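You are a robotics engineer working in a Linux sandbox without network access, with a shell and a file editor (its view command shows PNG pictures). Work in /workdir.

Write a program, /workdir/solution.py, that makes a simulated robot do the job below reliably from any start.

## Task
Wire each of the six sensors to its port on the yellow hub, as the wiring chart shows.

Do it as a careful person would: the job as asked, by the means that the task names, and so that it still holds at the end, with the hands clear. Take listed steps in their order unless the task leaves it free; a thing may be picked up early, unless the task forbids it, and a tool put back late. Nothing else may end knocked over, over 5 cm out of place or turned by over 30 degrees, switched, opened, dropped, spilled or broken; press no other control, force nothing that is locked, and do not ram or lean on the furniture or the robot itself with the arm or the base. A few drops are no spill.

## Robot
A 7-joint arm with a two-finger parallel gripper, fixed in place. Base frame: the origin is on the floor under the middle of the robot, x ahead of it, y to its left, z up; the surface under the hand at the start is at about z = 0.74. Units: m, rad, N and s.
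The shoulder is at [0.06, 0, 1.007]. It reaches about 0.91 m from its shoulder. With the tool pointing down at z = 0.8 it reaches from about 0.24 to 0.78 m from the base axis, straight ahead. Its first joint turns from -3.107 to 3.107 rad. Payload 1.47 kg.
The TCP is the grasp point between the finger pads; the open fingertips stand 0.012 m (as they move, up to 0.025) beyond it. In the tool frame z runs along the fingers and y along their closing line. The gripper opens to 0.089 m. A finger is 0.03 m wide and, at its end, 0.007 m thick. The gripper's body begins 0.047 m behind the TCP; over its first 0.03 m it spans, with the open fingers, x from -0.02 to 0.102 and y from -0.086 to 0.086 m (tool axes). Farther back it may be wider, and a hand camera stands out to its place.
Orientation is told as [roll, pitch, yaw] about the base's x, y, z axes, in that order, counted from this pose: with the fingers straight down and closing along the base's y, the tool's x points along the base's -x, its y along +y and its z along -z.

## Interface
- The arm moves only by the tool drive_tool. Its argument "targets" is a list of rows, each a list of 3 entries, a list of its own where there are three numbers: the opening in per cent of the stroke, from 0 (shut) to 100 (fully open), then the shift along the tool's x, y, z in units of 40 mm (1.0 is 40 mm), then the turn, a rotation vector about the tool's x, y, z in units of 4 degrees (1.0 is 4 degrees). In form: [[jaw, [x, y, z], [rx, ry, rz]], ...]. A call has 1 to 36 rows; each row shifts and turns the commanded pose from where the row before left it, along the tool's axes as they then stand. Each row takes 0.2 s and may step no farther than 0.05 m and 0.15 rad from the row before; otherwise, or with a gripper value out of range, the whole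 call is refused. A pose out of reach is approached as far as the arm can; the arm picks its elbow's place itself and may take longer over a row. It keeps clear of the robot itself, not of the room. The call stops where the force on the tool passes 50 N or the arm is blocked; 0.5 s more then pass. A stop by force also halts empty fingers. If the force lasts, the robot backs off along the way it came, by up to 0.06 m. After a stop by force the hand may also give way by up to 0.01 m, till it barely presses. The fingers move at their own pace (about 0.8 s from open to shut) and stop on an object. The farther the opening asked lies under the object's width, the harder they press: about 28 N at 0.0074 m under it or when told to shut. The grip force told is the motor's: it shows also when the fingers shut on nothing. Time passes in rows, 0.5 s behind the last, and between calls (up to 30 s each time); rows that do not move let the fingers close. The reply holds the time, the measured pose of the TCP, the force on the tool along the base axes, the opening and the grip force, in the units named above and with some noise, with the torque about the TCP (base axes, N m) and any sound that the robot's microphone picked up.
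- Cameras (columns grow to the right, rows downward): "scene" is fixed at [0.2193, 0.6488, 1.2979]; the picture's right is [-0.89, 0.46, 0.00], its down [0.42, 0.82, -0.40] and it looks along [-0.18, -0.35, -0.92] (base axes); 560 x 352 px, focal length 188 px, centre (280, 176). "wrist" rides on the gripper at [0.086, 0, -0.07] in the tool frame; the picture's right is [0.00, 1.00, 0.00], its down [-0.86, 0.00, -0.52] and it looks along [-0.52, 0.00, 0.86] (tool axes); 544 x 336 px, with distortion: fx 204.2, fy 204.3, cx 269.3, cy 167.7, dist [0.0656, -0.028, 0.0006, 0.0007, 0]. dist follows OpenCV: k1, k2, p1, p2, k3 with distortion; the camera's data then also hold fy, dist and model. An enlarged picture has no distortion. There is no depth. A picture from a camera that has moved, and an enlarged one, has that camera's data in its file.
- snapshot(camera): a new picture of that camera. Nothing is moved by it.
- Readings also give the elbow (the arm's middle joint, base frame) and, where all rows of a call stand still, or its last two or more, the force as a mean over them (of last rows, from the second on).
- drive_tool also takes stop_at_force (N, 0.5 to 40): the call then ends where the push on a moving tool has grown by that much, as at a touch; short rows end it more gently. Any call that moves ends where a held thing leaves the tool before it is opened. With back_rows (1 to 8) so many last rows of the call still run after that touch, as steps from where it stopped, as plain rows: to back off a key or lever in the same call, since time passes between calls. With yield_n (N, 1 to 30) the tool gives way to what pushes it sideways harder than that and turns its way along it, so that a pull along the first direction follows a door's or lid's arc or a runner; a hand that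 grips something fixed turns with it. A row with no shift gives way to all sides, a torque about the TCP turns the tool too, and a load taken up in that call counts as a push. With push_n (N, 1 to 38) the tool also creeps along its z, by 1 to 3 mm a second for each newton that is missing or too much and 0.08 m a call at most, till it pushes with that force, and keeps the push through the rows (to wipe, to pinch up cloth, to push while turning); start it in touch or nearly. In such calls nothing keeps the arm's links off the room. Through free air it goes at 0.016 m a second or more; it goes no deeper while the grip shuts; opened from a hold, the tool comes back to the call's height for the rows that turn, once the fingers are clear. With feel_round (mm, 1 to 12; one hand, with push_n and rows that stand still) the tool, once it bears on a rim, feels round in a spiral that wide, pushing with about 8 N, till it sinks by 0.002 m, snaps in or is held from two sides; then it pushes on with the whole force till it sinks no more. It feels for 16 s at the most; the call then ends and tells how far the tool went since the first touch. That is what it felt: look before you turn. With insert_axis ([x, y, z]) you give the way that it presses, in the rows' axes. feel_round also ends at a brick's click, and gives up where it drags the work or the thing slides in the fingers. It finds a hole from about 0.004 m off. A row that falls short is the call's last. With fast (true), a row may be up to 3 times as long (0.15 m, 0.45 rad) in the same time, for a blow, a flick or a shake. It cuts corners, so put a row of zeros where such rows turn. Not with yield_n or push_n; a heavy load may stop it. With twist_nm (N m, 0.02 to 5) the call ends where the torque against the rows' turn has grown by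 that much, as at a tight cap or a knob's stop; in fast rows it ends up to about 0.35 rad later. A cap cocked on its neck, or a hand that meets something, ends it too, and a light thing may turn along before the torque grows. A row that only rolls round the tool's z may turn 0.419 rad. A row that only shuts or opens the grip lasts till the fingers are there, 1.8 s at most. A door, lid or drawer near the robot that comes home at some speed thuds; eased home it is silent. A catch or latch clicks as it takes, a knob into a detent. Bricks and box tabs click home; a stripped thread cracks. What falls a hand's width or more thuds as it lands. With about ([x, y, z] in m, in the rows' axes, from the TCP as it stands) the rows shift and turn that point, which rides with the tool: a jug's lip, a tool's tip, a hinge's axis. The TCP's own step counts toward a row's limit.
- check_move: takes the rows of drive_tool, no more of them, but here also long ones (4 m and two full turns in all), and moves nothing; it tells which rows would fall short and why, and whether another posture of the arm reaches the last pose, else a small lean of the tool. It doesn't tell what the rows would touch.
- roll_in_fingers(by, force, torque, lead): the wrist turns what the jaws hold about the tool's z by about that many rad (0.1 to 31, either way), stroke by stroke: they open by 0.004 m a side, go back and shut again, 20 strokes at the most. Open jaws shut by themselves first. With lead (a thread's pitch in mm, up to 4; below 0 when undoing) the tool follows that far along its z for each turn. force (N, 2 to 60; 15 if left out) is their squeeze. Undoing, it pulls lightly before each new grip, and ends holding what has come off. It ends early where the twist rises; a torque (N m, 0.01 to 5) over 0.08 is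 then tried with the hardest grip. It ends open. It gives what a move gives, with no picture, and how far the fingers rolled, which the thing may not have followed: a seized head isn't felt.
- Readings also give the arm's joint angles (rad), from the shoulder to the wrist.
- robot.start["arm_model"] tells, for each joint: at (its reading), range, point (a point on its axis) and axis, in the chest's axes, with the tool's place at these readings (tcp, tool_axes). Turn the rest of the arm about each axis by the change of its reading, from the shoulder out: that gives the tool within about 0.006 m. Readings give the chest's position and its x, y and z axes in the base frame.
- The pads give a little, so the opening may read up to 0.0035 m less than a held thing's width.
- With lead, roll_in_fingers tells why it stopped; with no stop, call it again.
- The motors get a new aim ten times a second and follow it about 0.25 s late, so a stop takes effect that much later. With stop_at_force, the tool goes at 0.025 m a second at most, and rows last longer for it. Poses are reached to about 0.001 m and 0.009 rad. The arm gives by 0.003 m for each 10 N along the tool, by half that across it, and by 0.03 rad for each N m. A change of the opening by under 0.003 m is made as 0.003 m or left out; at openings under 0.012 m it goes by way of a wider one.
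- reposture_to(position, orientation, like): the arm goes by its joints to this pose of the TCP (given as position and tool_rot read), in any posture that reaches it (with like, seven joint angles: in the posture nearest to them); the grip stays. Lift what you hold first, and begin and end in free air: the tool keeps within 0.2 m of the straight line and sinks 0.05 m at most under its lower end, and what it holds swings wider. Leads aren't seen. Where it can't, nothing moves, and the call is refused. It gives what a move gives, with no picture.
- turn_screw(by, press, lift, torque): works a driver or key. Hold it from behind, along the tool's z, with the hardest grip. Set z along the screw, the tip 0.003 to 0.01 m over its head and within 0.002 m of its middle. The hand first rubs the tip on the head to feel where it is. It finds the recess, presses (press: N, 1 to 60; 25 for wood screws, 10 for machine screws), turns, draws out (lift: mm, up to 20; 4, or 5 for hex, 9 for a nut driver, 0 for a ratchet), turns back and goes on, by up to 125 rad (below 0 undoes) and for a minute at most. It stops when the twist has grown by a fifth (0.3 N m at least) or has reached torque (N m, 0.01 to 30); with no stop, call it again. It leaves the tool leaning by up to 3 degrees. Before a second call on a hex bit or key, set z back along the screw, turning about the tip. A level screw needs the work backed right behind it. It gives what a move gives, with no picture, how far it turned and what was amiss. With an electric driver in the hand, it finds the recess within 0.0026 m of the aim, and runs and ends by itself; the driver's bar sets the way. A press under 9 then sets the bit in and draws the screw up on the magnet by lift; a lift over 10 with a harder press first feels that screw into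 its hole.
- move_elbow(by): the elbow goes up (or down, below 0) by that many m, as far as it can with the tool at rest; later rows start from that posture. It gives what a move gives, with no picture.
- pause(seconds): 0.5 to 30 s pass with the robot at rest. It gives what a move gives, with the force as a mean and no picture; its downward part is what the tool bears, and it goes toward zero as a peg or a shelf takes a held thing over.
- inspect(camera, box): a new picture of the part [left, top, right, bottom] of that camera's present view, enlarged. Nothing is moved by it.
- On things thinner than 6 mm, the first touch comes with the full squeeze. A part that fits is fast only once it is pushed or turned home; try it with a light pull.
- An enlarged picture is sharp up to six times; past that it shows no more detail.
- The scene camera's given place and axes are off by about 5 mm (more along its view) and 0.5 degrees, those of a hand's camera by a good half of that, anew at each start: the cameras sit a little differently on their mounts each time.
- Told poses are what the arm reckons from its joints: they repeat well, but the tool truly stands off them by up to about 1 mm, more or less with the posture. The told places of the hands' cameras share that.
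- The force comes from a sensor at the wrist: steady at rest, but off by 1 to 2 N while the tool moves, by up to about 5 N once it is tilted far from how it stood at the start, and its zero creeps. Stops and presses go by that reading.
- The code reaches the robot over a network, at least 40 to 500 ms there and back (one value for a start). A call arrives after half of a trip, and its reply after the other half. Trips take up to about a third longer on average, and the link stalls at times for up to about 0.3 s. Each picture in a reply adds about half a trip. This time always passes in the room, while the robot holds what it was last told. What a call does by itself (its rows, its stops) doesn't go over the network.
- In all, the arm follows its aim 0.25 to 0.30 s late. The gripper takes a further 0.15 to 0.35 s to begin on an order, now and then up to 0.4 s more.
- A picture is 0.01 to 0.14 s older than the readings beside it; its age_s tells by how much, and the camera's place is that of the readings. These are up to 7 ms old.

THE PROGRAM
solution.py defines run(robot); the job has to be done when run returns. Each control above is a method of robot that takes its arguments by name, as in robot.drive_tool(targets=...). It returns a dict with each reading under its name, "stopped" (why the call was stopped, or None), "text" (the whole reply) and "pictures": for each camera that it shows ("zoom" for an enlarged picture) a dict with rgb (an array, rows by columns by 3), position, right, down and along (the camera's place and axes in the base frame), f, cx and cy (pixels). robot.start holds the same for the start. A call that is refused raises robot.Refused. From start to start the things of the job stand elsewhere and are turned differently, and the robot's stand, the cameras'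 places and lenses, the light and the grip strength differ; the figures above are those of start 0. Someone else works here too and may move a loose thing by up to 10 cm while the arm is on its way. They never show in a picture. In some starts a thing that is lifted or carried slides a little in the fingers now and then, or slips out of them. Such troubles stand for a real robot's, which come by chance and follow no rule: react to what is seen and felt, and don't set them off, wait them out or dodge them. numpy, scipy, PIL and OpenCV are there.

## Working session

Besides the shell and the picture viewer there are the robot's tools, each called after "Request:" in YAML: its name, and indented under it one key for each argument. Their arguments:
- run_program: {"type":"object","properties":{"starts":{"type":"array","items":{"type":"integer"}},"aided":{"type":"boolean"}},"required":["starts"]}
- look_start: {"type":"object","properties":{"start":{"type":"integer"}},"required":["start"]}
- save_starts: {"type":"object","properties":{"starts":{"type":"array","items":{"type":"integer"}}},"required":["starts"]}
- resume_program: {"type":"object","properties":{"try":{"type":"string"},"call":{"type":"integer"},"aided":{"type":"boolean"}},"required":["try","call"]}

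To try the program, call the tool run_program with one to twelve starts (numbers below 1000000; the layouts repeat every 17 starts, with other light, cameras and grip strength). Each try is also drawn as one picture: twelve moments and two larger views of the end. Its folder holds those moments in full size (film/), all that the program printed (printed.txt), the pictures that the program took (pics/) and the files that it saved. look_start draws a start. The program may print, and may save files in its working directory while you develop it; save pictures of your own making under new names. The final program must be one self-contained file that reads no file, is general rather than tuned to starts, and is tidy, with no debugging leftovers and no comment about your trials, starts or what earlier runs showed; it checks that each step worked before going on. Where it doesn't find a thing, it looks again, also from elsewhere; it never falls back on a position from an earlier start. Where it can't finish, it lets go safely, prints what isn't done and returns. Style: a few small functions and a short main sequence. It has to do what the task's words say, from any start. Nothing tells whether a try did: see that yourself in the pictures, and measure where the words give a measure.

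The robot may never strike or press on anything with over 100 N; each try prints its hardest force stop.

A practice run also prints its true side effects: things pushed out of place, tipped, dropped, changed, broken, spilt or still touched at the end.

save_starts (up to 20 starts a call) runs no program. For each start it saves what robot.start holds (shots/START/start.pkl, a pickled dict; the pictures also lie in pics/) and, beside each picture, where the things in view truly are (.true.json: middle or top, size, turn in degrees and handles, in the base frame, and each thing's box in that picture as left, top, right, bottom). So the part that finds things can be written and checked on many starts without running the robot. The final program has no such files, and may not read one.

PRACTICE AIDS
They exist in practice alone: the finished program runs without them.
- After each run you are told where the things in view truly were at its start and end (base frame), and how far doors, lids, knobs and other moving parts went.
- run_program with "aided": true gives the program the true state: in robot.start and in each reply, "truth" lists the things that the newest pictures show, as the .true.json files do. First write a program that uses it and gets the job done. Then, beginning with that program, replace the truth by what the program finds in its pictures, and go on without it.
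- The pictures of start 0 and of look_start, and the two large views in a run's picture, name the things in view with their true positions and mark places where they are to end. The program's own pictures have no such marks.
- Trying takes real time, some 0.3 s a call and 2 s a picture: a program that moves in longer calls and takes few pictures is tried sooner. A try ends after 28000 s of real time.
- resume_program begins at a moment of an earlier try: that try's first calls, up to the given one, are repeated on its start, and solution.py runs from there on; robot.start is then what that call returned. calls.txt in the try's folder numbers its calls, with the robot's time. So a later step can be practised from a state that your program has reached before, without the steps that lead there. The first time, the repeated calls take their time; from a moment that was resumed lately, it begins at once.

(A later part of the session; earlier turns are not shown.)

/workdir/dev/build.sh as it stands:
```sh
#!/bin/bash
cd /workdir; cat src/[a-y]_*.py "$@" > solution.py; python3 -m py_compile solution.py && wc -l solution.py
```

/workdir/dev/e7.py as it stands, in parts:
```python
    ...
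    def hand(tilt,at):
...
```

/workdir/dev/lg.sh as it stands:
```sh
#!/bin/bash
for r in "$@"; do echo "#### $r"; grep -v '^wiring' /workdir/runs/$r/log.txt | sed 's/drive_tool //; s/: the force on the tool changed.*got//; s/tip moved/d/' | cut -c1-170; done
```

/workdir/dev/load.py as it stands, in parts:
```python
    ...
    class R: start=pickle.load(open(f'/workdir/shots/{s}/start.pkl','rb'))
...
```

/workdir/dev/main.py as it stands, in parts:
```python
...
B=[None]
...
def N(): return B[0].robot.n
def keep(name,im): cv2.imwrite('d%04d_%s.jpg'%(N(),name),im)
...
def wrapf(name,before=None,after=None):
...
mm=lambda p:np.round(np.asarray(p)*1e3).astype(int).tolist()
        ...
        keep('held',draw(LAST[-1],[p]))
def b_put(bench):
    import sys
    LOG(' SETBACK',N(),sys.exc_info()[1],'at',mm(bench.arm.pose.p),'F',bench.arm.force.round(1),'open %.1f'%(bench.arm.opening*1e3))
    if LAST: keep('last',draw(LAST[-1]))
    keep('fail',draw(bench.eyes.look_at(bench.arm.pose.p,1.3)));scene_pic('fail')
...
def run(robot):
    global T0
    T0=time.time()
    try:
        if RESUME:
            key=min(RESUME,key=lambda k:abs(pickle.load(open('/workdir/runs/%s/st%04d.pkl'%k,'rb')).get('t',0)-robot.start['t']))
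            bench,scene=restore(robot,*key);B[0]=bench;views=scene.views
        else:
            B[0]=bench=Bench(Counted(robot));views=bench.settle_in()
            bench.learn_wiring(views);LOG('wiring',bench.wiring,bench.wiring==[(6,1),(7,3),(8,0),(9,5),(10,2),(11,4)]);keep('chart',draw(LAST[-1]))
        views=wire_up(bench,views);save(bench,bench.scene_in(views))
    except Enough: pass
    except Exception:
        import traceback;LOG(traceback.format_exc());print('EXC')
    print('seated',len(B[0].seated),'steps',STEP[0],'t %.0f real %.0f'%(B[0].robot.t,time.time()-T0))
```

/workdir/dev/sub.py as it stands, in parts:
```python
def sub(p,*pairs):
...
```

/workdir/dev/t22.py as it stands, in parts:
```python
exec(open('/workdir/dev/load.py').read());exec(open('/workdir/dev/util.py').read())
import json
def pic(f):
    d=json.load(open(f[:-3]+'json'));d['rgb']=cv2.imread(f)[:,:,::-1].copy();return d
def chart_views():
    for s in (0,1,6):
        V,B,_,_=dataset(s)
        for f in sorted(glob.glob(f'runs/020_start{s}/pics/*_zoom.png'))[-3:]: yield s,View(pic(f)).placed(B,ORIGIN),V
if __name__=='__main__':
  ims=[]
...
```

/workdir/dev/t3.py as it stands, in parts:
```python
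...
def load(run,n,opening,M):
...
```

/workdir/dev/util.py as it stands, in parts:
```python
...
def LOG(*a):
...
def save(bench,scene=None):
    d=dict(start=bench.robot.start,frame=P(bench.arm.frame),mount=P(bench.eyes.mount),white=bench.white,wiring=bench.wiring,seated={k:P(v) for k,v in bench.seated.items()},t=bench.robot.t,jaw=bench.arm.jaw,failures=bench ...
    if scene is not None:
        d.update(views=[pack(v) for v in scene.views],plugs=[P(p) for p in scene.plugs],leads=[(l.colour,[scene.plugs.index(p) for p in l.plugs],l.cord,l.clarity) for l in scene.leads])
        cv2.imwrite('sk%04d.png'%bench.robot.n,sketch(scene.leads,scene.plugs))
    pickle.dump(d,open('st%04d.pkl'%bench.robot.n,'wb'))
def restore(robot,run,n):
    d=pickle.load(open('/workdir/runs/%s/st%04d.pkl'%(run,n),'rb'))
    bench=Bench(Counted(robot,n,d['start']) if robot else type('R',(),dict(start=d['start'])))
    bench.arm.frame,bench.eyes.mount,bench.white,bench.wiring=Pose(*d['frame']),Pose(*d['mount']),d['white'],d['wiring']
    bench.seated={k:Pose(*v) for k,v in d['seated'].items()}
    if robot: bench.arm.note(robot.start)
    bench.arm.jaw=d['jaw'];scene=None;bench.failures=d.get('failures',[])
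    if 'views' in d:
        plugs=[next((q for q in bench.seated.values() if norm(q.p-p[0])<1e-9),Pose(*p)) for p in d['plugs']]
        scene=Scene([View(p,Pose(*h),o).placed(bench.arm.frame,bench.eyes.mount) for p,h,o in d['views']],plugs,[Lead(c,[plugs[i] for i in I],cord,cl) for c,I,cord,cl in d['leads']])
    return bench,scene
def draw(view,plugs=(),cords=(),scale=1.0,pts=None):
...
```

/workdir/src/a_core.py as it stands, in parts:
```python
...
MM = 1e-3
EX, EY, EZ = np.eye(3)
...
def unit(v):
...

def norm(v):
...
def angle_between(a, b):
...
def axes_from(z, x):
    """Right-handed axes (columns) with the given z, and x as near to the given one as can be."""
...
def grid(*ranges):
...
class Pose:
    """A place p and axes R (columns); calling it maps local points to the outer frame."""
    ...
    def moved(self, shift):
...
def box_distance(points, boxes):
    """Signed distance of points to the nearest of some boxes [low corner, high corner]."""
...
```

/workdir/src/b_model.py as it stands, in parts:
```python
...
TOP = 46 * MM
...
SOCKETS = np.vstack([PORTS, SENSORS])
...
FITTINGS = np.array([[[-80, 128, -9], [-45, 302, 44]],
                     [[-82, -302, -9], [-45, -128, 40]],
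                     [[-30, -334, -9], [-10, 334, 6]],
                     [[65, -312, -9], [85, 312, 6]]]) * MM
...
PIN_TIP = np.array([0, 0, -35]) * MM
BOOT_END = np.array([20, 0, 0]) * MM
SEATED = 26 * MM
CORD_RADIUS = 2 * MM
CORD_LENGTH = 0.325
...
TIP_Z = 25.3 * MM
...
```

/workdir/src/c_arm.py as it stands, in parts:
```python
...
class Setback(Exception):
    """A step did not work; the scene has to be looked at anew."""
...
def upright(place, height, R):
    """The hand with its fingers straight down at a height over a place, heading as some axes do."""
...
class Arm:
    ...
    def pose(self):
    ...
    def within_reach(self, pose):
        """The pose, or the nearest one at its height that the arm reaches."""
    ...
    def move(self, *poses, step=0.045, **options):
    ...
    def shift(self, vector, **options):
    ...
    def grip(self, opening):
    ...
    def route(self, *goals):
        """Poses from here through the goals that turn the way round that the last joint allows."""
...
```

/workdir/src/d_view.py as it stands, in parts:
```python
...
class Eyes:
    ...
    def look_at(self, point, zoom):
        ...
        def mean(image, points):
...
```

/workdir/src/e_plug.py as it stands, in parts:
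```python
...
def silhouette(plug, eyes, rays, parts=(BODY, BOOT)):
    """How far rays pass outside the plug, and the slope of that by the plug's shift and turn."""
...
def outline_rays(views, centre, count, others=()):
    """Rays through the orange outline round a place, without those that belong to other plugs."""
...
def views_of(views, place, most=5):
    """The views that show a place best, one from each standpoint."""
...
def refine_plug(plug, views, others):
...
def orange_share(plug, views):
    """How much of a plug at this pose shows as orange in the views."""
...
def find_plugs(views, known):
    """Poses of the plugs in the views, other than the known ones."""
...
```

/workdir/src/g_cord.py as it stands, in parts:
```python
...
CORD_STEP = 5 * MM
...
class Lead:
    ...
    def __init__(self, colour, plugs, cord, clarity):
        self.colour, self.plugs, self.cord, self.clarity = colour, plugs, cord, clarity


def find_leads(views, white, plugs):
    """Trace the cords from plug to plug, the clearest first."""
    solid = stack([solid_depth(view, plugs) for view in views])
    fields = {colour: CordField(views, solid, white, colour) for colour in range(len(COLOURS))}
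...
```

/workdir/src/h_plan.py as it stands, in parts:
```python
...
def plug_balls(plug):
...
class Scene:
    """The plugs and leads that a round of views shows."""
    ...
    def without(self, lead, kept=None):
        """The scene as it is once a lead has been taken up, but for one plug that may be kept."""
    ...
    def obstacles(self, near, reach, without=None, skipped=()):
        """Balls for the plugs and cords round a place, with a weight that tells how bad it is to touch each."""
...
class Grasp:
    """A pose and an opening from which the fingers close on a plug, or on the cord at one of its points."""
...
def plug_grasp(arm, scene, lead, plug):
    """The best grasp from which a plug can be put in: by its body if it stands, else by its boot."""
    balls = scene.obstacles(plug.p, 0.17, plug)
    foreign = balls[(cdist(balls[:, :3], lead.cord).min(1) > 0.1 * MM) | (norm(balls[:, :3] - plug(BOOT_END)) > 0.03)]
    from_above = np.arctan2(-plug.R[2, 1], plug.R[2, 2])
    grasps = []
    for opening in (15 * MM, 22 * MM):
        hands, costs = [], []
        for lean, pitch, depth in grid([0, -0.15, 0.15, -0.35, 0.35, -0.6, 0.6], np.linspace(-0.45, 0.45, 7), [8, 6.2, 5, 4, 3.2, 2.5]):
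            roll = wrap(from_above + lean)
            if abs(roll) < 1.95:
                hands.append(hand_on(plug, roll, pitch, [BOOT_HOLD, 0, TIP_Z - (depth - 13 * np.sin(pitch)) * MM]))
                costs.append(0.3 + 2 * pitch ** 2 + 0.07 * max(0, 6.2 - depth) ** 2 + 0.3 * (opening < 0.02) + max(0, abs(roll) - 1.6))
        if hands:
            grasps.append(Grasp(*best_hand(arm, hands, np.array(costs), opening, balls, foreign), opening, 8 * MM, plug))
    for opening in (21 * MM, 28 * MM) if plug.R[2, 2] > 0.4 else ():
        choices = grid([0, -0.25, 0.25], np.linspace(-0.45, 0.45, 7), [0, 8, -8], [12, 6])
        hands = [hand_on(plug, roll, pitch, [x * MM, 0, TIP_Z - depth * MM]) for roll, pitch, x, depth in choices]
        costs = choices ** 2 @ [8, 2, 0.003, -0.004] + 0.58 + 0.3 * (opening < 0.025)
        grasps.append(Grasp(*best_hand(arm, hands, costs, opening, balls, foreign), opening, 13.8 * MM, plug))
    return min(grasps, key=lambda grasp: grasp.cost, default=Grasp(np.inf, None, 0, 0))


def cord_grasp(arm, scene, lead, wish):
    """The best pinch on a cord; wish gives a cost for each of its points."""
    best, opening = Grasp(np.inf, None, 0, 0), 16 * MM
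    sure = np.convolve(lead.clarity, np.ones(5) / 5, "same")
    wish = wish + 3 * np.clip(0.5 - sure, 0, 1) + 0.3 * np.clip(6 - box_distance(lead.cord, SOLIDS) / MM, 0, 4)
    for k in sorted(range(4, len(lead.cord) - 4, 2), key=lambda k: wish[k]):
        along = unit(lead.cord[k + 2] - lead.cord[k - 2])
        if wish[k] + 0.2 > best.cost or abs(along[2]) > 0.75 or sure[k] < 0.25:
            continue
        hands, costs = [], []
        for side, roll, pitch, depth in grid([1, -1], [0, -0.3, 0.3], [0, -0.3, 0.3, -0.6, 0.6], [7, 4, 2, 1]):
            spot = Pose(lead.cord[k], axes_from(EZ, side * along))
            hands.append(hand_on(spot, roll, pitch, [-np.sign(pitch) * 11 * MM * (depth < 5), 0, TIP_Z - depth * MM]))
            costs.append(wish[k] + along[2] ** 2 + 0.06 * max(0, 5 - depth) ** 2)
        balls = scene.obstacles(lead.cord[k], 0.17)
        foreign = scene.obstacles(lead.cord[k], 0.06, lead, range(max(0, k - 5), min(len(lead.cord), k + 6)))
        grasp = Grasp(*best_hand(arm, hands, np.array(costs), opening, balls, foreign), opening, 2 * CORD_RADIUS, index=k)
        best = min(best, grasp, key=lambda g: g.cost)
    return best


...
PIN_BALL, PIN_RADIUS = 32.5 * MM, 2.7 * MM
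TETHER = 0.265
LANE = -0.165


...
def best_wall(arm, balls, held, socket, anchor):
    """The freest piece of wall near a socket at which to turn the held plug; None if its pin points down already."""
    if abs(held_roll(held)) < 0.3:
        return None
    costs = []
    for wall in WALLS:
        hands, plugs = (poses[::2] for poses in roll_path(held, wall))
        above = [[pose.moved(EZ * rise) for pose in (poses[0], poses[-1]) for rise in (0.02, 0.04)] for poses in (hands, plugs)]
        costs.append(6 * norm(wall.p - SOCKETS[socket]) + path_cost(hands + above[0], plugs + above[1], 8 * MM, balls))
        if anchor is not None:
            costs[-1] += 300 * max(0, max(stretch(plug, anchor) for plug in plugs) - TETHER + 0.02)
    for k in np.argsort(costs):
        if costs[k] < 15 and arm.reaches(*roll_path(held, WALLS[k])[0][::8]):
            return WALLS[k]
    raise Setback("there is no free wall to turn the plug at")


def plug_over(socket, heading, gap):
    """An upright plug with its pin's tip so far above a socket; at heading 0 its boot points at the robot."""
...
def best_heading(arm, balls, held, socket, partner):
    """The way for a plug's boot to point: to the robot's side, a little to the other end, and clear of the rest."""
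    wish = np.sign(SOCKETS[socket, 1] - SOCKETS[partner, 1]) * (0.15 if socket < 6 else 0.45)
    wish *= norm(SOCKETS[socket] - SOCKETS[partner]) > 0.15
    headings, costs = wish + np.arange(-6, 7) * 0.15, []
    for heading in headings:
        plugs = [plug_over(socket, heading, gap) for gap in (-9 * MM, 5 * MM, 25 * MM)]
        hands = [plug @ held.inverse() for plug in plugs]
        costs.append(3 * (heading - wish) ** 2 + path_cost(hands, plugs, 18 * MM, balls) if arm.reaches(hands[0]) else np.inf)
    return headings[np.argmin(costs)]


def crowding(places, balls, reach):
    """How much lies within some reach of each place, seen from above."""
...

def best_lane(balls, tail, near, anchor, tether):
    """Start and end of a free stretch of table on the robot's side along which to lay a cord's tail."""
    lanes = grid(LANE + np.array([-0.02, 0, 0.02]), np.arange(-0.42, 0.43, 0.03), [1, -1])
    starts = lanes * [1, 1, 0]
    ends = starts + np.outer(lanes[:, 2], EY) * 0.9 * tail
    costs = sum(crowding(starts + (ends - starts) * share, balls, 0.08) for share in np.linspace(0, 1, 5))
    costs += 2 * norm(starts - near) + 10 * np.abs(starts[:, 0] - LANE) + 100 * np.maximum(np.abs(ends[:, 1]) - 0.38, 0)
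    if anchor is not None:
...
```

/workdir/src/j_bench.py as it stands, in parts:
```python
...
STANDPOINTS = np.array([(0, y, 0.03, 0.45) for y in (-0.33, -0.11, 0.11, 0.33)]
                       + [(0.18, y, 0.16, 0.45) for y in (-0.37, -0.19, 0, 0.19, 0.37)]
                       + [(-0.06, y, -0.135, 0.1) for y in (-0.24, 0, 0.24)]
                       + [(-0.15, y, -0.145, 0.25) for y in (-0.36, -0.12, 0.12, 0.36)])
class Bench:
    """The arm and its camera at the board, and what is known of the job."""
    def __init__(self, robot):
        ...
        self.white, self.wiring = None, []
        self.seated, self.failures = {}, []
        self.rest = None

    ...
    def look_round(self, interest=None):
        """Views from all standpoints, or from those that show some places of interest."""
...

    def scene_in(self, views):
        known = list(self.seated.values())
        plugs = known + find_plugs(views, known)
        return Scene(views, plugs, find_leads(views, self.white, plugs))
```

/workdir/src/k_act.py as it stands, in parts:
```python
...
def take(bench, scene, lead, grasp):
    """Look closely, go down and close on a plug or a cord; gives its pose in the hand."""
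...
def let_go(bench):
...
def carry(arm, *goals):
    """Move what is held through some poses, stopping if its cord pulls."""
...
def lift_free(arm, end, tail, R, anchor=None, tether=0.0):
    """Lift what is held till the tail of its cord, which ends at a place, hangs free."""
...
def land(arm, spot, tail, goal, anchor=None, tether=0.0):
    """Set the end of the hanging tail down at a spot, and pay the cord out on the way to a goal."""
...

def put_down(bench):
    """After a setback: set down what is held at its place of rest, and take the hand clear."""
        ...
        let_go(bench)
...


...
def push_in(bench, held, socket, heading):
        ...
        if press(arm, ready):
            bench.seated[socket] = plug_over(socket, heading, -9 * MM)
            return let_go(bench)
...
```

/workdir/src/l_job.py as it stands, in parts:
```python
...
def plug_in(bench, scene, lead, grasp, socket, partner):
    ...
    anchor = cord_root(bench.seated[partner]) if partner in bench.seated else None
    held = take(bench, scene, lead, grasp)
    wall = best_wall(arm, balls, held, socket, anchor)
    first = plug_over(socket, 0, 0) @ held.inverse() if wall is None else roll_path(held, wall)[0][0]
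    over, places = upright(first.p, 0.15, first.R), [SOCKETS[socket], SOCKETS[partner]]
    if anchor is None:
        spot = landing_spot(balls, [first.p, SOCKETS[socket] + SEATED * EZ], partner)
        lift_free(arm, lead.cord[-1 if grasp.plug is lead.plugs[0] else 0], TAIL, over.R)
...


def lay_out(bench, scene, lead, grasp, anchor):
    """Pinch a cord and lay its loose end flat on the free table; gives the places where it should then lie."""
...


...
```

View /workdir/start0/pics/000_scene.png

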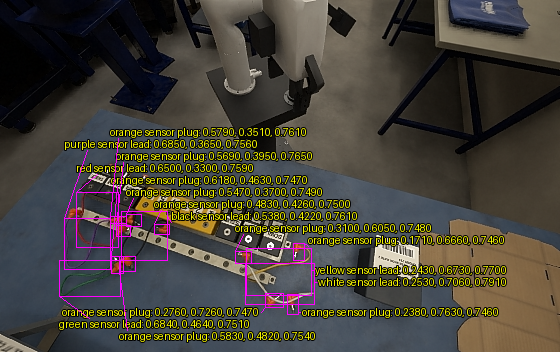

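```bash
cd /workdir; dev/lg.sh 020_start9 020_start11 020_start3; ls runs/020_start9; cat mont.py
```

```text
#### 020_start9
== call 37 t=61 real 50 seated [] views 22 plugs 12 g2:0.85 y2:0.79 b2:0.75 w2:0.75 p2:0.70 r2:0.68
 take black plug w14 roll -0.00 cost 0.0 at [75, 77, 52] z [-0.01 -0.   -1.  ]
 land 45 [-180, 260, 0] -> [-1, -18, 150]
 push 47 socket 3 heading -0.15
  held 49 found 0.49 d [-2.   0.5 -0.2] roll -0.02 pitch -0.07 open 13.6
  held 51 found 0.50 d [ 0.3  0.3 -0.5] roll -0.03 pitch -0.05 open 13.6
   call 56 None ['heard: snap'] [-9.5 -1.9 16.2] open 0.0136
== call 85 t=192 real 159 seated [3] views 16 plugs 7 b2:0.82 g2:0.77 y1:0.67 w1:0.48
 take black plug w8 roll 1.63 cost 2.6 at [-139, 149, 30] z [ 0.06  0.39 -0.92]
 roll 92 wall [20, 169] roll 1.59
   call 94 stopped in row 9: the held thing left the tool; the commanded pose is now the measured one [] [ 0.  -0.1 -0.5] open 0.0000
 SETBACK 95 the plug did not turn at [28, 157, 108] F [ 0.1 -0.5 -0.2] open 0.0
== call 150 t=305 real 252 seated [3] views 32 plugs 12 g2:0.84 y2:0.82 w2:0.76 p2:0.74 r2:0.70 b2:0.61
 take black cord 36 cost 4.3 at [-41, 112, 74] z [ 0.  0. -1.]
 land 158 [-145, 60, 0] -> [-145, -111, 47]
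== call 192 t=397 real 327 seated [3] views 18 plugs 8 g2:0.76 y2:0.73 b2:0.49 r1:0.60 w1:0.47
 take black plug w8 roll -1.68 cost 1.1 at [-154, -67, 33] z [-0.09  0.53 -0.85]
 SETBACK 198 the fingers did not close on the thing at [-154, -69, 36] F [-0.7 -0.5  5.9] open 3.1
== call 252 t=487 real 409 seated [3] views 32 plugs 12 g2:0.86 y2:0.83 w2:0.76 p2:0.74 r2:0.72 b2:0.66
#### 020_start11
== call 52 t=84 real 60 seated [] views 22 plugs 12 r2:0.84 p2:0.85 g2:0.77 w2:0.75 y2:0.71 b2:0.63
 take black cord 12 cost 2.7 at [30, 145, 77] z [ 0.  0. -1.]
 land 60 [-165, -60, 0] -> [-165, 201, 47]
== call 115 t=206 real 157 seated [] views 32 plugs 12 p2:0.85 r2:0.78 b2:0.82 w2:0.77 y2:0.73 g2:0.73
 take black plug w8 roll -1.67 cost 1.2 at [-169, -34, 28] z [-0.07  0.05 -1.  ]
 land 123 [-180, 260, 0] -> [42, -3, 150]
 roll 124 wall [20, -20] roll -1.55
 push 128 socket 3 heading -0.15
  held 130 found 0.71 d [-5.8 -0.7  0.9] roll 0.01 pitch 0.13 open 8.0
  held 132 found 0.81 d [-0.5  0.2  0.2] roll -0.00 pitch 0.12 open 8.0
   call 137 None ['heard: snap'] [-5.5  1.2 12.1] open 0.0080
== call 167 t=329 real 297 seated [3] views 16 plugs 8 b2:0.79 r2:0.76 w2:0.56 y2:0.53
 take black plug w8 roll 0.77 cost 1.0 at [-109, 145, 31] z [ 0.05  0.17 -0.99]
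   call 174 stopped in row 3: the held thing left the tool; the commanded pose is now the measured one [] [-0.1 -0.1  0. ] open 0.0000
 SETBACK 174 the thing slipped out at [-109, 142, 111] F [-0.1 -0.1  0. ] open 0.0
== call 233 t=407 real 363 seated [3] views 32 plugs 12 p2:0.84 r2:0.82 b2:0.83 w2:0.76 y2:0.74 g2:0.75
 take black cord 38 cost 3.7 at [-115, 81, 27] z [ 0.  0. -1.]
 land 241 [-145, 60, 0] -> [-145, -89, 47]
== call 276 t=486 real 434 seated [3] views 18 plugs 9 b2:0.85 r2:0.74 w2:0.58 y2:0.51 p1:0.52
#### 020_start3
== call 39 t=53 real 42 seated [] views 22 plugs 12 p2:0.88 g2:0.82 r2:0.81 y2:0.75 w2:0.69 b2:0.53
 take yellow plug w8 roll 1.61 cost 0.3 at [3, 377, 29] z [-0.07 -0.08 -0.99]
 land 47 [-180, -280, 0] -> [-73, 42, 150]
 roll 48 wall [-50, 20] roll 1.56
 push 52 socket 2 heading 0.15
  held 54 found 0.67 d [-4.4 -1.2  0.5] roll 0.03 pitch -0.06 open 8.0
  held 56 found 0.78 d [-1.2  0.4  1. ] roll 0.02 pitch -0.11 open 8.0
  held 58 found 0.83 d [-0.2  0.   0.4] roll 0.03 pitch -0.10 open 8.0
   call 63 None ['heard: snap'] [-1.5 -3.7 10.7] open 0.0080
== call 90 t=190 real 162 seated [2] views 16 plugs 11 p2:0.71 y2:0.72 w2:0.51 b2:0.62 r2:0.34 g1:0.05
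 take yellow plug w8 roll 1.61 cost 0.3 at [-177, -71, 28] z [ 0.    0.06 -1.  ]
 roll 97 wall [20, -141] roll 1.58
 push 101 socket 10 heading -0.45
  held 103 found 0.67 d [-5.5 -1.3  0.1] roll 0.03 pitch -0.18 open 8.0
  held 105 found 0.79 d [-0.1  0.5  0.2] roll 0.01 pitch -0.19 open 8.0
   call 110 None ['heard: snap'] [-3.7 -1.9 11. ] open 0.0080
== call 163 t=296 real 271 seated [2, 10] views 32 plugs 12 p2:0.86 r2:0.83 g2:0.78 y2:0.77 w2:0.71 b2:0.66
 take black cord 36 cost 3.1 at [19, 100, 167] z [ 0.  0. -1.]
 SETBACK 167 the cord is not where it was at [19, 101, 227] F [ 0.1 -0.5 -0.1] open 16.0
== call 224 t=369 real 324 seated [2, 10] views 32 plugs 12 p2:0.87 r2:0.82 g2:0.77 y2:0.74 w2:0.70 b2:0.64
 take black cord 32 cost 3.5 at [0, 92, 161] z [ 0.  0. -1.]
 land 232 [-165, 60, 0] -> [-165, 249, 47]
== call 287 t=482 real 427 seated [2, 10] views 32 plugs 12 p2:0.86 r2:0.83 b2:0.80 g2:0.77 y2:0.75 w2:0.70
calls.txt
d0037_chart.jpg
d0043_take.jpg
d0045_hang.jpg
d0049_held.jpg
d0051_held.jpg
d0091_take.jpg
d0095_last.jpg
d0096_fail.jpg
d0097_fail.jpg
d0156_take.jpg
d0158_hang.jpg
d0198_last.jpg
d0199_fail.jpg
d0200_fail.jpg
film
film.png
log.txt
pics
printed.txt
sk0037.png
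sk0085.png
sk0150.png
sk0192.png
sk0252.png
solution.py
st0037.pkl
st0085.pkl
st0150.pkl
st0192.pkl
st0252.pkl
import sys,cv2,numpy as np
def mont(files,out,cols=3,scale=1.0,labels=None):
    ims=[cv2.imread(f) if isinstance(f,str) else f for f in files]
    h=max(i.shape[0] for i in ims);w=max(i.shape[1] for i in ims)
    res=[]
    for k,i in enumerate(ims):
        c=np.zeros((h,w,3),np.uint8);c[:i.shape[0],:i.shape[1]]=i
        if scale!=1: c=cv2.resize(c,None,fx=scale,fy=scale,interpolation=cv2.INTER_CUBIC if scale>1 else cv2.INTER_AREA)
        lab=labels[k] if labels else (files[k].split('/')[-1][:-4] if isinstance(files[k],str) else str(k))
        cv2.putText(c,lab,(3,14),0,0.45,(0,255,255),1)
        res.append(c)
    while len(res)%cols: res.append(res[0]*0)
    cv2.imwrite(out,np.vstack([np.hstack(res[i:i+cols]) for i in range(0,len(res),cols)]))
if __name__=='__main__':
    mont(sys.argv[4:],sys.argv[1],int(sys.argv[2]),float(sys.argv[3]))
```

```bash
cd /workdir; python3 mont.py v/a.png 4 0.8 runs/020_start9/d0045_hang.jpg runs/020_start9/d0158_hang.jpg runs/020_start11/d00*_hang.jpg runs/020_start11/d01*_hang.jpg runs/020_start11/d02*_hang.jpg runs/020_start3/d*_hang.jpg runs/020_start0/d*_hang.jpg runs/020_start1/d*_hang.jpg runs/020_start6/d*_hang.jpg 2>&1 | tail -1; ls runs/020_start0 runs/020_start1 runs/020_start6 runs/018*/*hang*; python3 mont.py v/b.png 3 0.62 runs/020_start9/sk0037.png runs/020_start9/sk0085.png runs/020_start9/sk0192.png runs/020_start11/sk0052.png runs/020_start11/sk0115.png runs/020_start11/sk0167.png runs/020_start3/sk0039.png runs/020_start3/sk0090.png runs/020_start3/sk0163.png
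```

```text
AttributeError: 'NoneType' object has no attribute 'shape'
runs/018_start3/d0053_hang.jpg
runs/018_start3/d0148_hang.jpg
runs/018_start9/d0056_hang.jpg
runs/018_start9/d0125_hang.jpg

runs/020_start0:
calls.txt
film
film.png
log.txt
pics
printed.txt
solution.py

runs/020_start1:
calls.txt
film
film.png
log.txt
pics
printed.txt
solution.py

runs/020_start6:
calls.txt
film
film.png
log.txt
pics
printed.txt
solution.py
```

View /workdir/v/b.png

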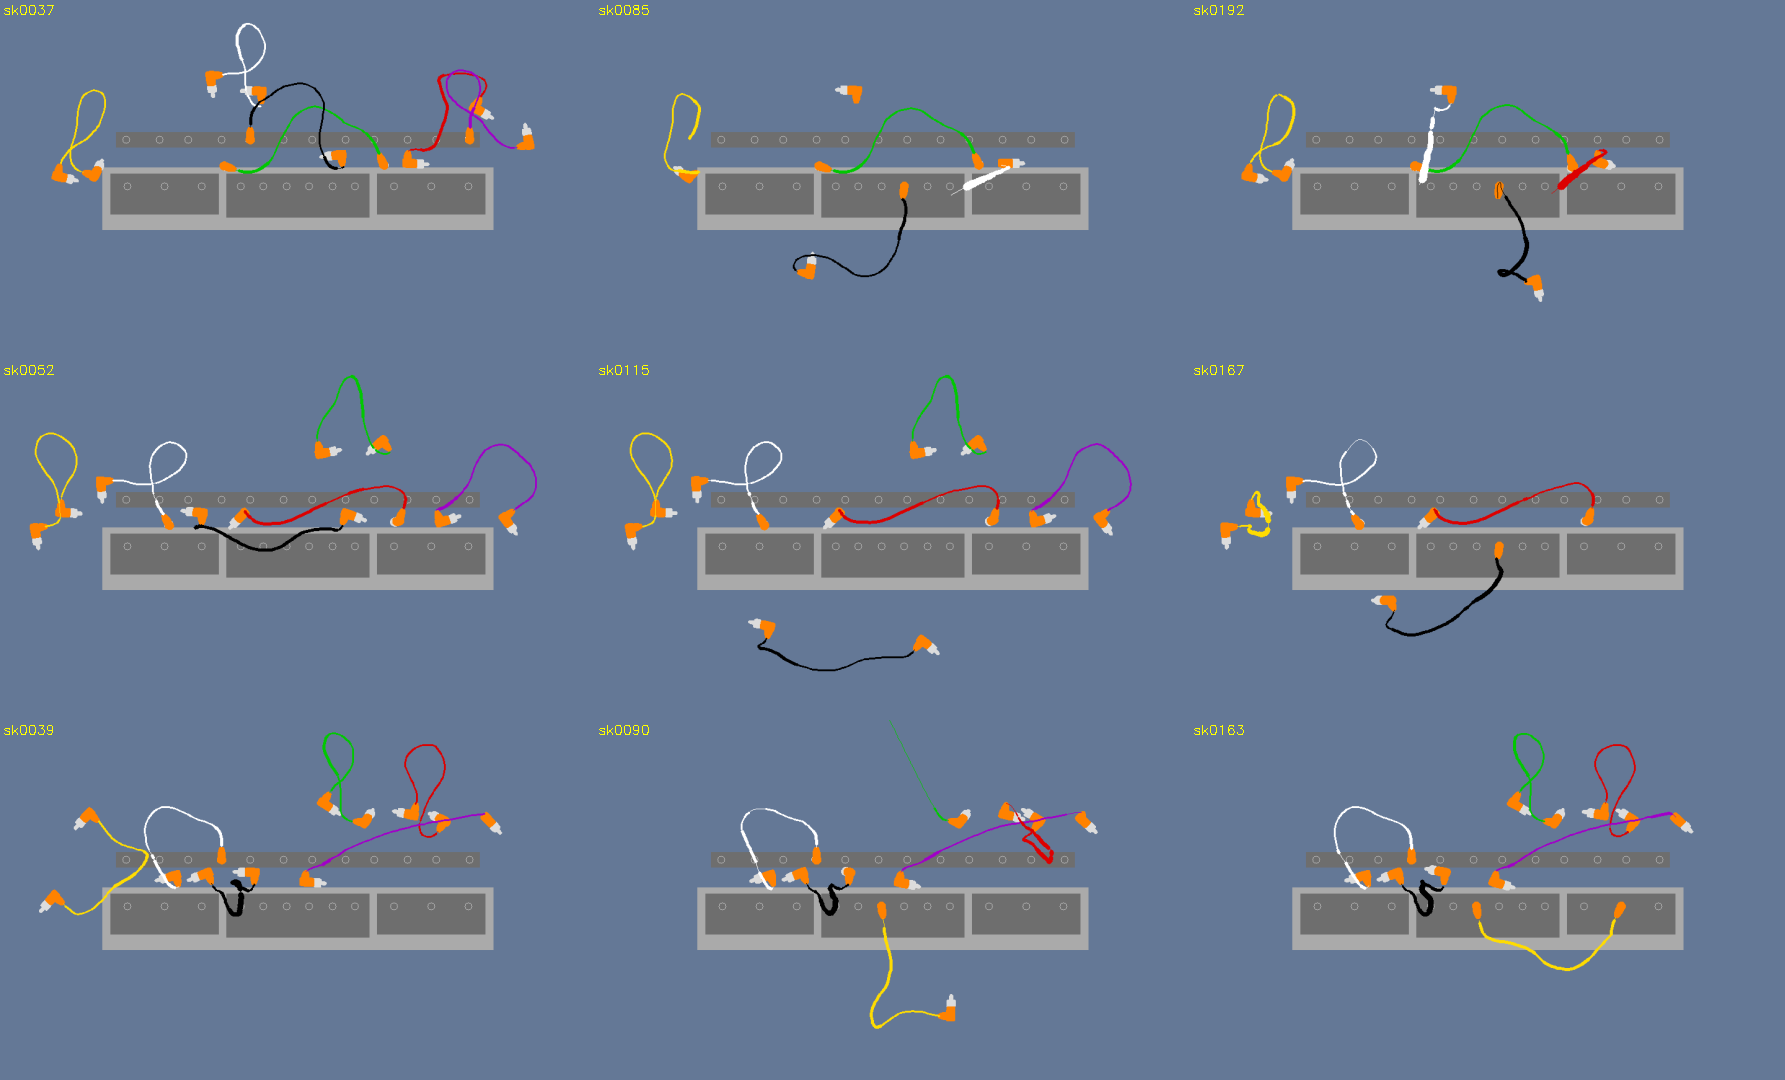

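```bash
cd /workdir; python3 - <<'E'
import json,glob
f=sorted(glob.glob('shots/3/**/*.true.json',recursive=True));print(f)
d=json.load(open(f[0]))
L=d if isinstance(d,list) else d.get('things',d)
for t in L: print({k:v for k,v in t.items() if k not in('box',)} if 'plug' not in t['name'] else '',end='\n' if 'plug' not in t['name'] else '')
E
cat runs/020_start3/printed.txt | tail -5; cat dev/sub.py; cat dev/cfg.py
```

```text
['shots/3/pics/000_scene.true.json', 'shots/3/pics/000_wrist.true.json']
{'name': 'yellow sensor lead', 'centre': [0.324, 0.601, 0.762], 'corners': [[0.383, 0.587, 0.772], [0.364, 0.679, 0.748], [0.229, 0.625, 0.747], [0.247, 0.588, 0.744]], 'top_z': 0.799}
{'name': 'white sensor lead', 'centre': [0.43, 0.569, 0.759], 'corners': [[0.474, 0.507, 0.778], [0.457, 0.619, 0.743], [0.405, 0.613, 0.758], [0.376, 0.508, 0.763]], 'top_z': 0.779}
{'name': 'black sensor lead', 'centre': [0.436, 0.439, 0.814], 'corners': [[0.47, 0.429, 0.752], [0.422, 0.478, 0.752], [0.422, 0.478, 0.752], [0.417, 0.413, 0.849]], 'top_z': 0.876}
{'name': 'green sensor lead', 'centre': [0.697, 0.461, 0.755], 'corners': [[0.657, 0.387, 0.756], [0.74, 0.491, 0.745], [0.721, 0.515, 0.771], [0.649, 0.402, 0.746]], 'top_z': 0.785}
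{'name': 'red sensor lead', 'centre': [0.778, 0.346, 0.744], 'corners': [[0.737, 0.279, 0.743], [0.833, 0.38, 0.743], [0.795, 0.402, 0.743], [0.72, 0.288, 0.743]], 'top_z': 0.747}
{'name': 'purple sensor lead', 'centre': [0.689, 0.321, 0.759], 'corners': [[0.824, 0.242, 0.766], [0.824, 0.242, 0.766], [0.547, 0.387, 0.761], [0.543, 0.384, 0.758]], 'top_z': 0.768}
Looking again: the cord is not where it was
seated 2 steps 5 t 482 real 427
def sub(p,*pairs):
    p='/workdir/'+(p if '/' in p else 'src/'+p);s=open(p).read()
    for a,b in zip(pairs[::2],pairs[1::2]):
        assert a in s,(p,a);s=s.replace(a,b)
    open(p,'w').write(s)
STEPS=4;PICS=1;RESUME=[]
```

```bash
cd /workdir; python3 - <<'E'
exec(open('dev/sub.py').read())
sub('g_cord.py','''        self.colour, self.plugs, self.cord, self.clarity = colour, plugs, cord, clarity
''','''        self.colour, self.plugs, self.cord, self.clarity = colour, plugs, cord, clarity

    def begin_at(self, plug):
        if plug is not self.plugs[0]:
            self.plugs, self.cord, self.clarity = self.plugs[::-1], self.cord[::-1], self.clarity[::-1]
''')
sub('h_plan.py','''def cord_grasp(arm, scene, lead, wish):
    """The best pinch on a cord; wish gives a cost for each of its points."""''','''def cord_grasp(arm, scene, lead, wish, sides=(1, -1)):
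    """The best pinch on a cord; wish gives a cost for each of its points. On side 1 the tool's x points to its start."""''',
'grid([1, -1], [0, -0.3, 0.3], [0, -0.3, 0.3, -0.6','grid(sides, [0, -0.3, 0.3], [0, -0.3, 0.3, -0.6',
'''    return min(grasps, key=lambda grasp: grasp.cost, default=Grasp(np.inf, None, 0, 0))
''','''    best = min(grasps, key=lambda grasp: grasp.cost, default=Grasp(np.inf, None, 0, 0))
    near_boot = lead.clarity[norm(lead.cord - plug(BOOT_END)) < 0.03]
    best.cost += 2 * max(0, 0.5 - near_boot.mean()) + 0.7 * (box_distance(plug_balls(plug)[:, :3], FITTINGS[:2]).min() < 8 * MM)
    return best
''',
'''def best_lane(balls, tail, near, anchor, tether):''','''def best_run(balls, anchor, tether, loose, socket):
    """Start and end of a free way over the table along which a cord can be drawn out from the socket that it is in."""
    ways = unit(np.array([[x, side * np.sqrt(DRAWN ** 2 - x ** 2), 0] for x in (-0.15, -0.175, -0.2) for side in (1, -1)]))
    ends, radius = anchor * [1, 1, 0] + DRAWN * ways, np.sqrt(tether ** 2 - 0.05 ** 2)
    ways[:, 0] = np.clip(-0.12 / radius, -1, ways[:, 0])
    ways[:, 1] = np.sign(ways[:, 1]) * np.sqrt(1 - ways[:, 0] ** 2)
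    starts = anchor * [1, 1, 0] + radius * ways
    costs = sum(crowding(starts + (ends - starts) * share, balls, 0.06) for share in np.linspace(0, 1.2, 5))
    costs += 6 * norm(ends - loose) + 2 * norm(ends - socket) + 10 * np.abs(ends[:, 0] + 0.175) + 100 * np.maximum(np.abs(ends[:, 1]) - 0.4, 0)
    return starts[costs.argmin()], ends[costs.argmin()]


def best_lane(balls, tail, near):''',
'''    if anchor is not None:
        costs += 60 * (np.maximum(norm(ends - anchor) - tether, 0) + np.maximum(norm(starts - anchor) - tether, 0))
''','',
'''TETHER = 0.265
''','''TETHER = 0.265
DRAWN = 0.335
''')
sub('j_bench.py','''    def scene_in(self, views):
        known = list(self.seated.values())
        plugs = known + find_plugs(views, known)
        return Scene(views, plugs, find_leads(views, self.white, plugs))
''','''    def check_seated(self, views):
        """Note how the seated plugs are turned now, and forget those that are no longer home."""
        for socket, plug in list(self.seated.items()):
            seen, others = views_of(views, plug.p), [other for other in self.seated.values() if other is not plug]
            if len(seen) >= 2:
                eyes, rays = outline_rays(seen, plug.p, 110, others)
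                turned = [plug_over(socket, heading, HOME) for heading in np.arange(-np.pi, np.pi, 0.07)]
                plug = self.seated[socket] = max(turned, key=lambda t: np.exp(-(silhouette(t, eyes, rays)[0] / MM) ** 2).sum())
                if orange_share(plug, seen) < 0.4 or refine_plug(plug, seen, others)[0].p[2] > plug.p[2] + 2.5 * MM:
                    del self.seated[socket]

    def scene_in(self, views):
        """What some views show; a plug that is home in the wrong socket counts as loose."""
        self.check_seated(views)
        known = list(self.seated.values())
        plugs = known + find_plugs(views, known)
        scene = Scene(views, plugs, find_leads(views, self.white, plugs))
        for lead in scene.leads:
            pair = tuple(sorted((socket for socket, plug in self.seated.items() if plug in lead.plugs), reverse=True))
            if len(pair) == 2 and pair not in self.wiring and lead.clarity.mean() > 0.6:
                del self.seated[pair[0]]
        return scene
''','''        self.seated, self.failures = {}, []
''','''        self.seated, self.failures, self.combed = {}, [], []
''')
sub('b_model.py','SEATED = 26 * MM\n','HOME = -9 * MM\n')
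sub('k_act.py','plug_over(socket, heading, -9 * MM)','plug_over(socket, heading, HOME)',
'''def put_down(bench):''','''def draw_out(arm, low, finish):
    """Set the pinched cord down, and let it run through the parted fingers till its plug pulls it straight."""
    way = unit((finish - low.p) * [1, 1, 0])
    arm.move(low, stop_at_force=3)
    arm.grip(10 * MM)
    idle, end = arm.force @ way, low.moved((finish - low.p) * [1, 1, 0])
    arm.move(low, end.moved(-0.02 * way), stop_at_force=4)
    while idle - arm.force @ way < 2.5 and (arm.pose.p - end.p) @ way < 0.02:
        arm.move(end.moved(way * ((arm.pose.p - end.p) @ way + 3.5 * MM)))
    arm.shift(-4 * MM * way)


def put_down(bench):''')
sub('h_plan.py','for gap in (-9 * MM, 5 * MM, 25 * MM)','for gap in (HOME, 5 * MM, 25 * MM)')
s=open('src/l_job.py').read()
a=s.index('def lay_out');
s=s[:a].replace('SOCKETS[socket] + SEATED * EZ','plug_over(socket, 0, HOME).p').replace('''    held = take(bench, scene, lead, grasp)
    wall''','''    held = take(bench, scene, lead, grasp)
    if norm(SOCKETS - grasp.plug(PIN_TIP)).min() < 12 * MM and grasp.plug.R[2, 2] > 0.95:
        arm.shift(0.02 * EZ, step=4 * MM, stop_at_force=30)
    wall''')+'''def lay_out(bench, scene, lead, grasp):
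    """Pinch a loose lead's cord and lay it flat on the free table."""
    arm, lengths = bench.arm, np.array([grasp.index, len(lead.cord) - 1 - grasp.index]) * CORD_STEP
    end, tail = lengths.argmax(), lengths.max() + 0.035
    start, finish = best_lane(scene.without(lead).obstacles(np.zeros(3), 1), tail, lead.cord[-end])
    trailing = np.sign((lead.cord[grasp.index + 4 * end - 2] - lead.cord[grasp.index]) @ grasp.hand.R[:, 0])
    goal = Pose(finish + 0.047 * EZ, axes_from(-EZ, trailing * (start - finish)))
    take(bench, scene, lead, grasp)
    lift_free(arm, lead.cord[-end], tail, goal.R)
    bench.rest = arm.within_reach(goal)
    land(arm, start, tail, goal)
    let_go(bench)


def comb(bench, scene, lead, grasp, socket, partner):
    """Draw the cord of a half wired lead out straight on the free table; gives the places where it should then lie."""
    arm, anchor = bench.arm, bench.seated[partner].p
    tether, tail = grasp.index * CORD_STEP - 0.01, (len(lead.cord) - grasp.index) * CORD_STEP + 0.03
    start, finish = best_run(scene.without(lead).obstacles(np.zeros(3), 1), anchor, tether, lead.cord[-1], SOCKETS[socket])
    low = Pose(start + (TIP_Z + 0.7 * MM) * EZ, axes_from(-EZ, anchor - finish))
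    take(bench, scene, lead, grasp)
    if lead.cord[grasp.index:, 0].max() > -0.07:
        lift_free(arm, lead.cord[-1], tail, low.R, anchor, tether)
        bench.rest = low
        land(arm, finish, tail, low.moved(0.015 * EZ), anchor, tether)
    else:
        carry(arm, arm.pose.moved(0.015 * (EZ - EX)), low.moved(0.015 * EZ))
    bench.rest = None
    draw_out(arm, low, finish)
    let_go(bench)
    bench.combed.append(partner)
    return np.array([anchor, SOCKETS[socket], start, finish])


def pull_aside(bench, scene, lead, grasp):
    """Draw a wired lead's cord off the sockets, to the robot's side."""
    arm = bench.arm
    take(bench, scene, lead, grasp)
    here = arm.pose
    arm.move(*arm.route(upright(here.p, max(here.p[2], 0.125), here.R), upright([-0.09, here.p[1]], 0.11, here.R)), stop_at_force=4)
    let_go(bench)


# ---------------------------------------------------------------- choosing the next step

class Step:
    """An action that begins with a grasp on a lead, and what it costs."""

    def __init__(self, action, lead, grasp, *sockets):
        self.action, self.lead, self.grasp, self.sockets = action, lead, grasp, sockets
        self.cost = grasp.cost


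def cheapest(steps):
    return min(steps, key=lambda step: step.cost, default=Step(None, None, Grasp(np.inf, None, 0, 0)))


def lead_balls(lead):
    return Scene([], lead.plugs, [lead]).obstacles(np.zeros(3), 1)


def cover(scene, lead):
    """How many other leads lie on a lead."""
    own, count = lead_balls(lead), 0
    for other in scene.leads:
        balls = lead_balls(other)
        i, j = np.nonzero(cdist(own[:, :2], balls[:, :2]) < own[:, 3:4] + balls[:, 3] + MM)
        count += other is not lead and (balls[j, 2] > own[i, 2]).any()
    return count


def on_socket(balls, socket):
    return ((norm(balls[:, :2] - SOCKETS[socket, :2]) < balls[:, 3] + 7.5 * MM) & (balls[:, 2] < TOP + 0.05)).any()


def in_the_way(balls, pair):
    """How much some balls lie on a pair of sockets, or where the lead between them is to run."""
    low, high = np.sort(SOCKETS[list(pair), 1])
    between = (balls[:, 0] < 0.01) & (balls[:, 1] > low - 0.03) & (balls[:, 1] < high + 0.03)
    return 0.3 * between.sum() + 10 * any(on_socket(balls, socket) for socket in pair)


def mistrust(bench, places):
    return 1.5 * (cdist(np.reshape(places, (-1, 3)), np.reshape(bench.failures, (-1, 3))) < 0.02).sum(1)


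def is_loose(bench, lead):
    return not any(plug in bench.seated.values() for plug in lead.plugs)


def plugging(bench, scene, lead, plug, socket, partner):
    step = Step(plug_in, lead, plug_grasp(bench.arm, scene, lead, plug), socket, partner)
    step.cost += mistrust(bench, plug.p)[0]
    return step


def laying_out(bench, scene, lead):
    from_end = np.minimum(np.arange(len(lead.cord)), np.arange(len(lead.cord))[::-1])
    return Step(lay_out, lead, cord_grasp(bench.arm, scene, lead, 2.5 + 0.03 * np.abs(from_end - 12) + mistrust(bench, lead.cord)))


def combing(bench, scene, lead, socket, partner):
    index = np.arange(len(lead.cord))
    astray = angle_between(np.gradient(lead.cord, axis=0), (lead.cord - lead.cord[0]) * [1, 1, 0])
    wish = np.where(index < 28, np.inf, 0.5 + bench.combed.count(partner) + 0.002 * (index - 45) ** 2 + 0.3 * astray ** 2)
    return Step(comb, lead, cord_grasp(bench.arm, scene, lead, wish + mistrust(bench, lead.cord), [1]), socket, partner)


def clearing(bench, scene, step):
    """The step itself, or one that frees its socket if another lead lies on it."""
    for lead in scene.leads if step.action is plug_in else ():
        if lead is not step.lead and on_socket(lead_balls(lead), step.sockets[0]):
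            if is_loose(bench, lead):
                return cheapest([laying_out(bench, scene, lead)])
            wish = 30 * norm(lead.cord - SOCKETS[step.sockets[0]]) + mistrust(bench, lead.cord)
            return Step(pull_aside, lead, cord_grasp(bench.arm, scene, lead, wish))
    return step


def finish_lead(bench, scene, socket, partner):
    """The best step for the loose end of the lead that is in the partner socket."""
    lead = next((lead for lead in scene.leads if bench.seated[partner] in lead.plugs), None)
    if lead is None:
        return cheapest([])
    lead.begin_at(bench.seated[partner])
    steps = [plugging(bench, scene, lead, plug, socket, partner) for plug in lead.plugs[1:]
             if plug not in bench.seated.values() and lead.clarity.mean() > 0.45]
    if cheapest(steps).cost > 0.8:
        steps.append(combing(bench, scene, lead, socket, partner))
    return cheapest(steps)


def begin_lead(bench, scene, pairs):
    """The best step for the loose lead that is best taken next."""
    loose, options = [lead for lead in scene.leads if pairs and is_loose(bench, lead)], []
    for lead in loose:
        others = np.vstack([lead_balls(other) for other in loose if other is not lead] + [np.zeros((0, 5))])
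        costs = [in_the_way(others, pair) + 4 * (norm(np.subtract(*SOCKETS[list(pair)])) < 0.15) + 5 * abs(SOCKETS[pair[0], 1])
                 for pair in pairs]
        on_board = min(3.0, 0.2 * (lead.cord[:, 0] < 0.015).sum())
        doubt = 3 * (len(lead.plugs) < 2) + 4 * max(0, 0.5 - lead.clarity.mean())
        options.append((min(costs) + 2 * cover(scene, lead) + doubt - on_board, lead, pairs[np.argmin(costs)]))
    best = cheapest([])
    for cost, lead, (sensor, port) in sorted(options, key=lambda option: option[0]):
        if cost < best.cost - 0.5:
            step = cheapest([plugging(bench, scene, lead, plug, port, sensor) for plug in lead.plugs])
            if step.cost > 2.5:
                step = cheapest([step, laying_out(bench, scene, lead)])
            step.cost += cost
            best = cheapest([best, step])
    return best


def choose_step(bench, scene):
    halves = [(a, b) for pair in bench.wiring for a, b in (pair, pair[::-1]) if b in bench.seated and a not in bench.seated]
    step = cheapest([finish_lead(bench, scene, *half) for half in halves])
    if step.cost == np.inf and (not halves or len(scene.views) == 2 * len(STANDPOINTS)):
        step = begin_lead(bench, scene, [pair for pair in bench.wiring if not set(pair) & set(bench.seated)])
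    freeing = clearing(bench, scene, step)
    return freeing if freeing.cost < 6 else step


def next_step(bench, scene):
    """Do what brings the job on; gives the places to look at afterwards, or None for the whole bench."""
    step = choose_step(bench, scene)
    if step.cost == np.inf:
        raise Setback("nothing is seen that can be taken")
    grasp = step.grasp
    bench.failures.append(step.lead.cord[grasp.index] if grasp.plug is None else grasp.plug.p)
    places = step.action(bench, scene, step.lead, grasp, *step.sockets)
    bench.failures.pop()
    return places if sum(socket in bench.seated for socket in step.sockets) == 1 else None


def wire_up(bench, views):
    """Step by step, till a look at the whole bench shows all plugs home."""
    for _ in range(60):
        scene = bench.scene_in(views)
        if len(bench.seated) == len(SOCKETS):
            return
        try:
            interest = next_step(bench, scene)
        except Setback as setback:
            print("Looking again:", setback)
            put_down(bench)
            interest = None
        views = bench.look_round(interest)
'''
open('src/l_job.py','w').write(s)
sub('dev/util.py',"failures=bench.failures)","failures=bench.failures,combed=bench.combed)","bench.failures=d.get('failures',[])","bench.failures=d.get('failures',[]);bench.combed=d.get('combed',[])")
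sub('dev/main.py',"views=wire_up(bench,views);save(bench,bench.scene_in(views))","wire_up(bench,views);save(bench,SC[0]);LOG('DONE',N(),sorted(bench.seated))",
"def b_put(bench):","""SC=[None]
_si=Bench.scene_in
def scene_in(s,v):
    before=set(s.seated);SC[0]=_si(s,v)
    if before!=set(s.seated): LOG(' UNSEATED',before-set(s.seated))
    return SC[0]
Bench.scene_in=scene_in
wrapf('choose_step',None,lambda r,*a:LOG(' step',r.action and r.action.__name__,r.sockets,'%.1f'%r.cost))
def a_draw(r,arm,low,finish): LOG(' drawn',N(),mm(low.p),'->',mm(arm.pose.p),'beyond %.0f'%((arm.pose.p-finish)@unit((finish-low.p)*[1,1,0])*1e3),'F',arm.force.round(1));keep('drawn',draw(B[0].eyes.look_at(arm.pose([0,0,.02]),2)))
wrapf('draw_out',None,a_draw)
def b_put(bench):""")
open('dev/t24.py','w').write('''exec(open('/workdir/dev/load.py').read());exec(open('/workdir/dev/util.py').read())
for a in sys.argv[1:]:
    run,n=a.split(',');b,sc=restore(None,run,int(n));t=time.time()
    old=dict(b.seated);sc=b.scene_in(sc.views)
    for s,p in b.seated.items():
        seen=views_of(sc.views,p.p);q=refine_plug(p,seen,[o for o in b.seated.values() if o is not p])[0]
        print('  ',s,len(seen),'turned %.2f'%angle_between(p.R[:,0],old[s].R[:,0]),'share %.2f'%orange_share(p,seen),((q.p-p.p)*1e3).round(1),'tilt %.2f'%np.arccos(q.R[2,2]))
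    st=choose_step(b,sc);print(a,sorted(b.seated),st.action and st.action.__name__,st.sockets,'%.2f'%st.cost,st.grasp.index,'%.1fs'%(time.time()-t))
''')
E
python3 dev/t24.py 020_start9,85 020_start9,150 020_start9,192 020_start11,167 020_start11,233 020_start11,276 020_start3,90 020_start3,163 020_start3,287
```

```text
   3 2 turned 0.23 share 0.98 [-0.4 -0.1 -0.4] tilt 0.01
020_start9,85 [3] comb (7, 3) 0.81 50 4.5s
   3 2 turned 0.16 share 0.98 [-0.3  0.1 -0.5] tilt 0.02
020_start9,150 [3] comb (7, 3) 1.19 34 8.4s
   3 2 turned 0.65 share 0.98 [-1.   0.2  1.1] tilt 0.04
020_start9,192 [3] comb (7, 3) 1.20 48 4.7s
   3 2 turned 0.05 share 0.98 [-0.5  0.1 -0.5] tilt 0.01
020_start11,167 [3] comb (7, 3) 0.59 44 4.4s
   3 2 turned 0.05 share 0.98 [-0.2  0.1 -0.4] tilt 0.02
020_start11,233 [3] comb (7, 3) 1.09 34 8.2s
   3 2 turned 0.02 share 0.98 [-0.5 -0.2 -0.7] tilt 0.01
020_start11,276 [3] comb (7, 3) 1.09 32 4.9s
   2 2 turned 0.00 share 0.98 [-0.1  0.2 -0.7] tilt 0.01
020_start3,90 [2] plug_in (10, 2) 0.31 None 5.4s
   2 2 turned 0.00 share 0.98 [-0.  -0.  -0.7] tilt 0.02
   10 2 turned 0.04 share 0.98 [-0.1 -0.1 -0.2] tilt 0.01
020_start3,163 [2, 10] lay_out () 1.18 36 8.2s
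   2 2 turned 0.00 share 0.98 [ 0.   0.  -0.7] tilt 0.01
   10 2 turned 0.03 share 0.98 [-0.3  0.2 -0.1] tilt 0.01
020_start3,287 [2, 10] plug_in (3, 7) -0.98 None 8.0s
```

```bash
cd /workdir; cat >> dev/main.py <<'E'
_press=press
def press(arm,ready):
    r=_press(arm,ready)
    if r and PULL:
        p0=arm.pose;out=[]
        for k in range(1,13):
            arm.move(p0.moved(EZ*k*MM));out.append('%.1f:%.1f'%((arm.pose.p[2]-ready.p[2])*1e3,arm.force[2]))
        LOG('  pull',out);return False
    return r
E
echo "STEPS=2;PICS=0;PULL=0;RESUME=[('020_start9',85),('020_start11',167),('020_start9',192)]" > dev/cfg.py; dev/build.sh dev/util.py dev/main.py
```

```text
2005 solution.py
```

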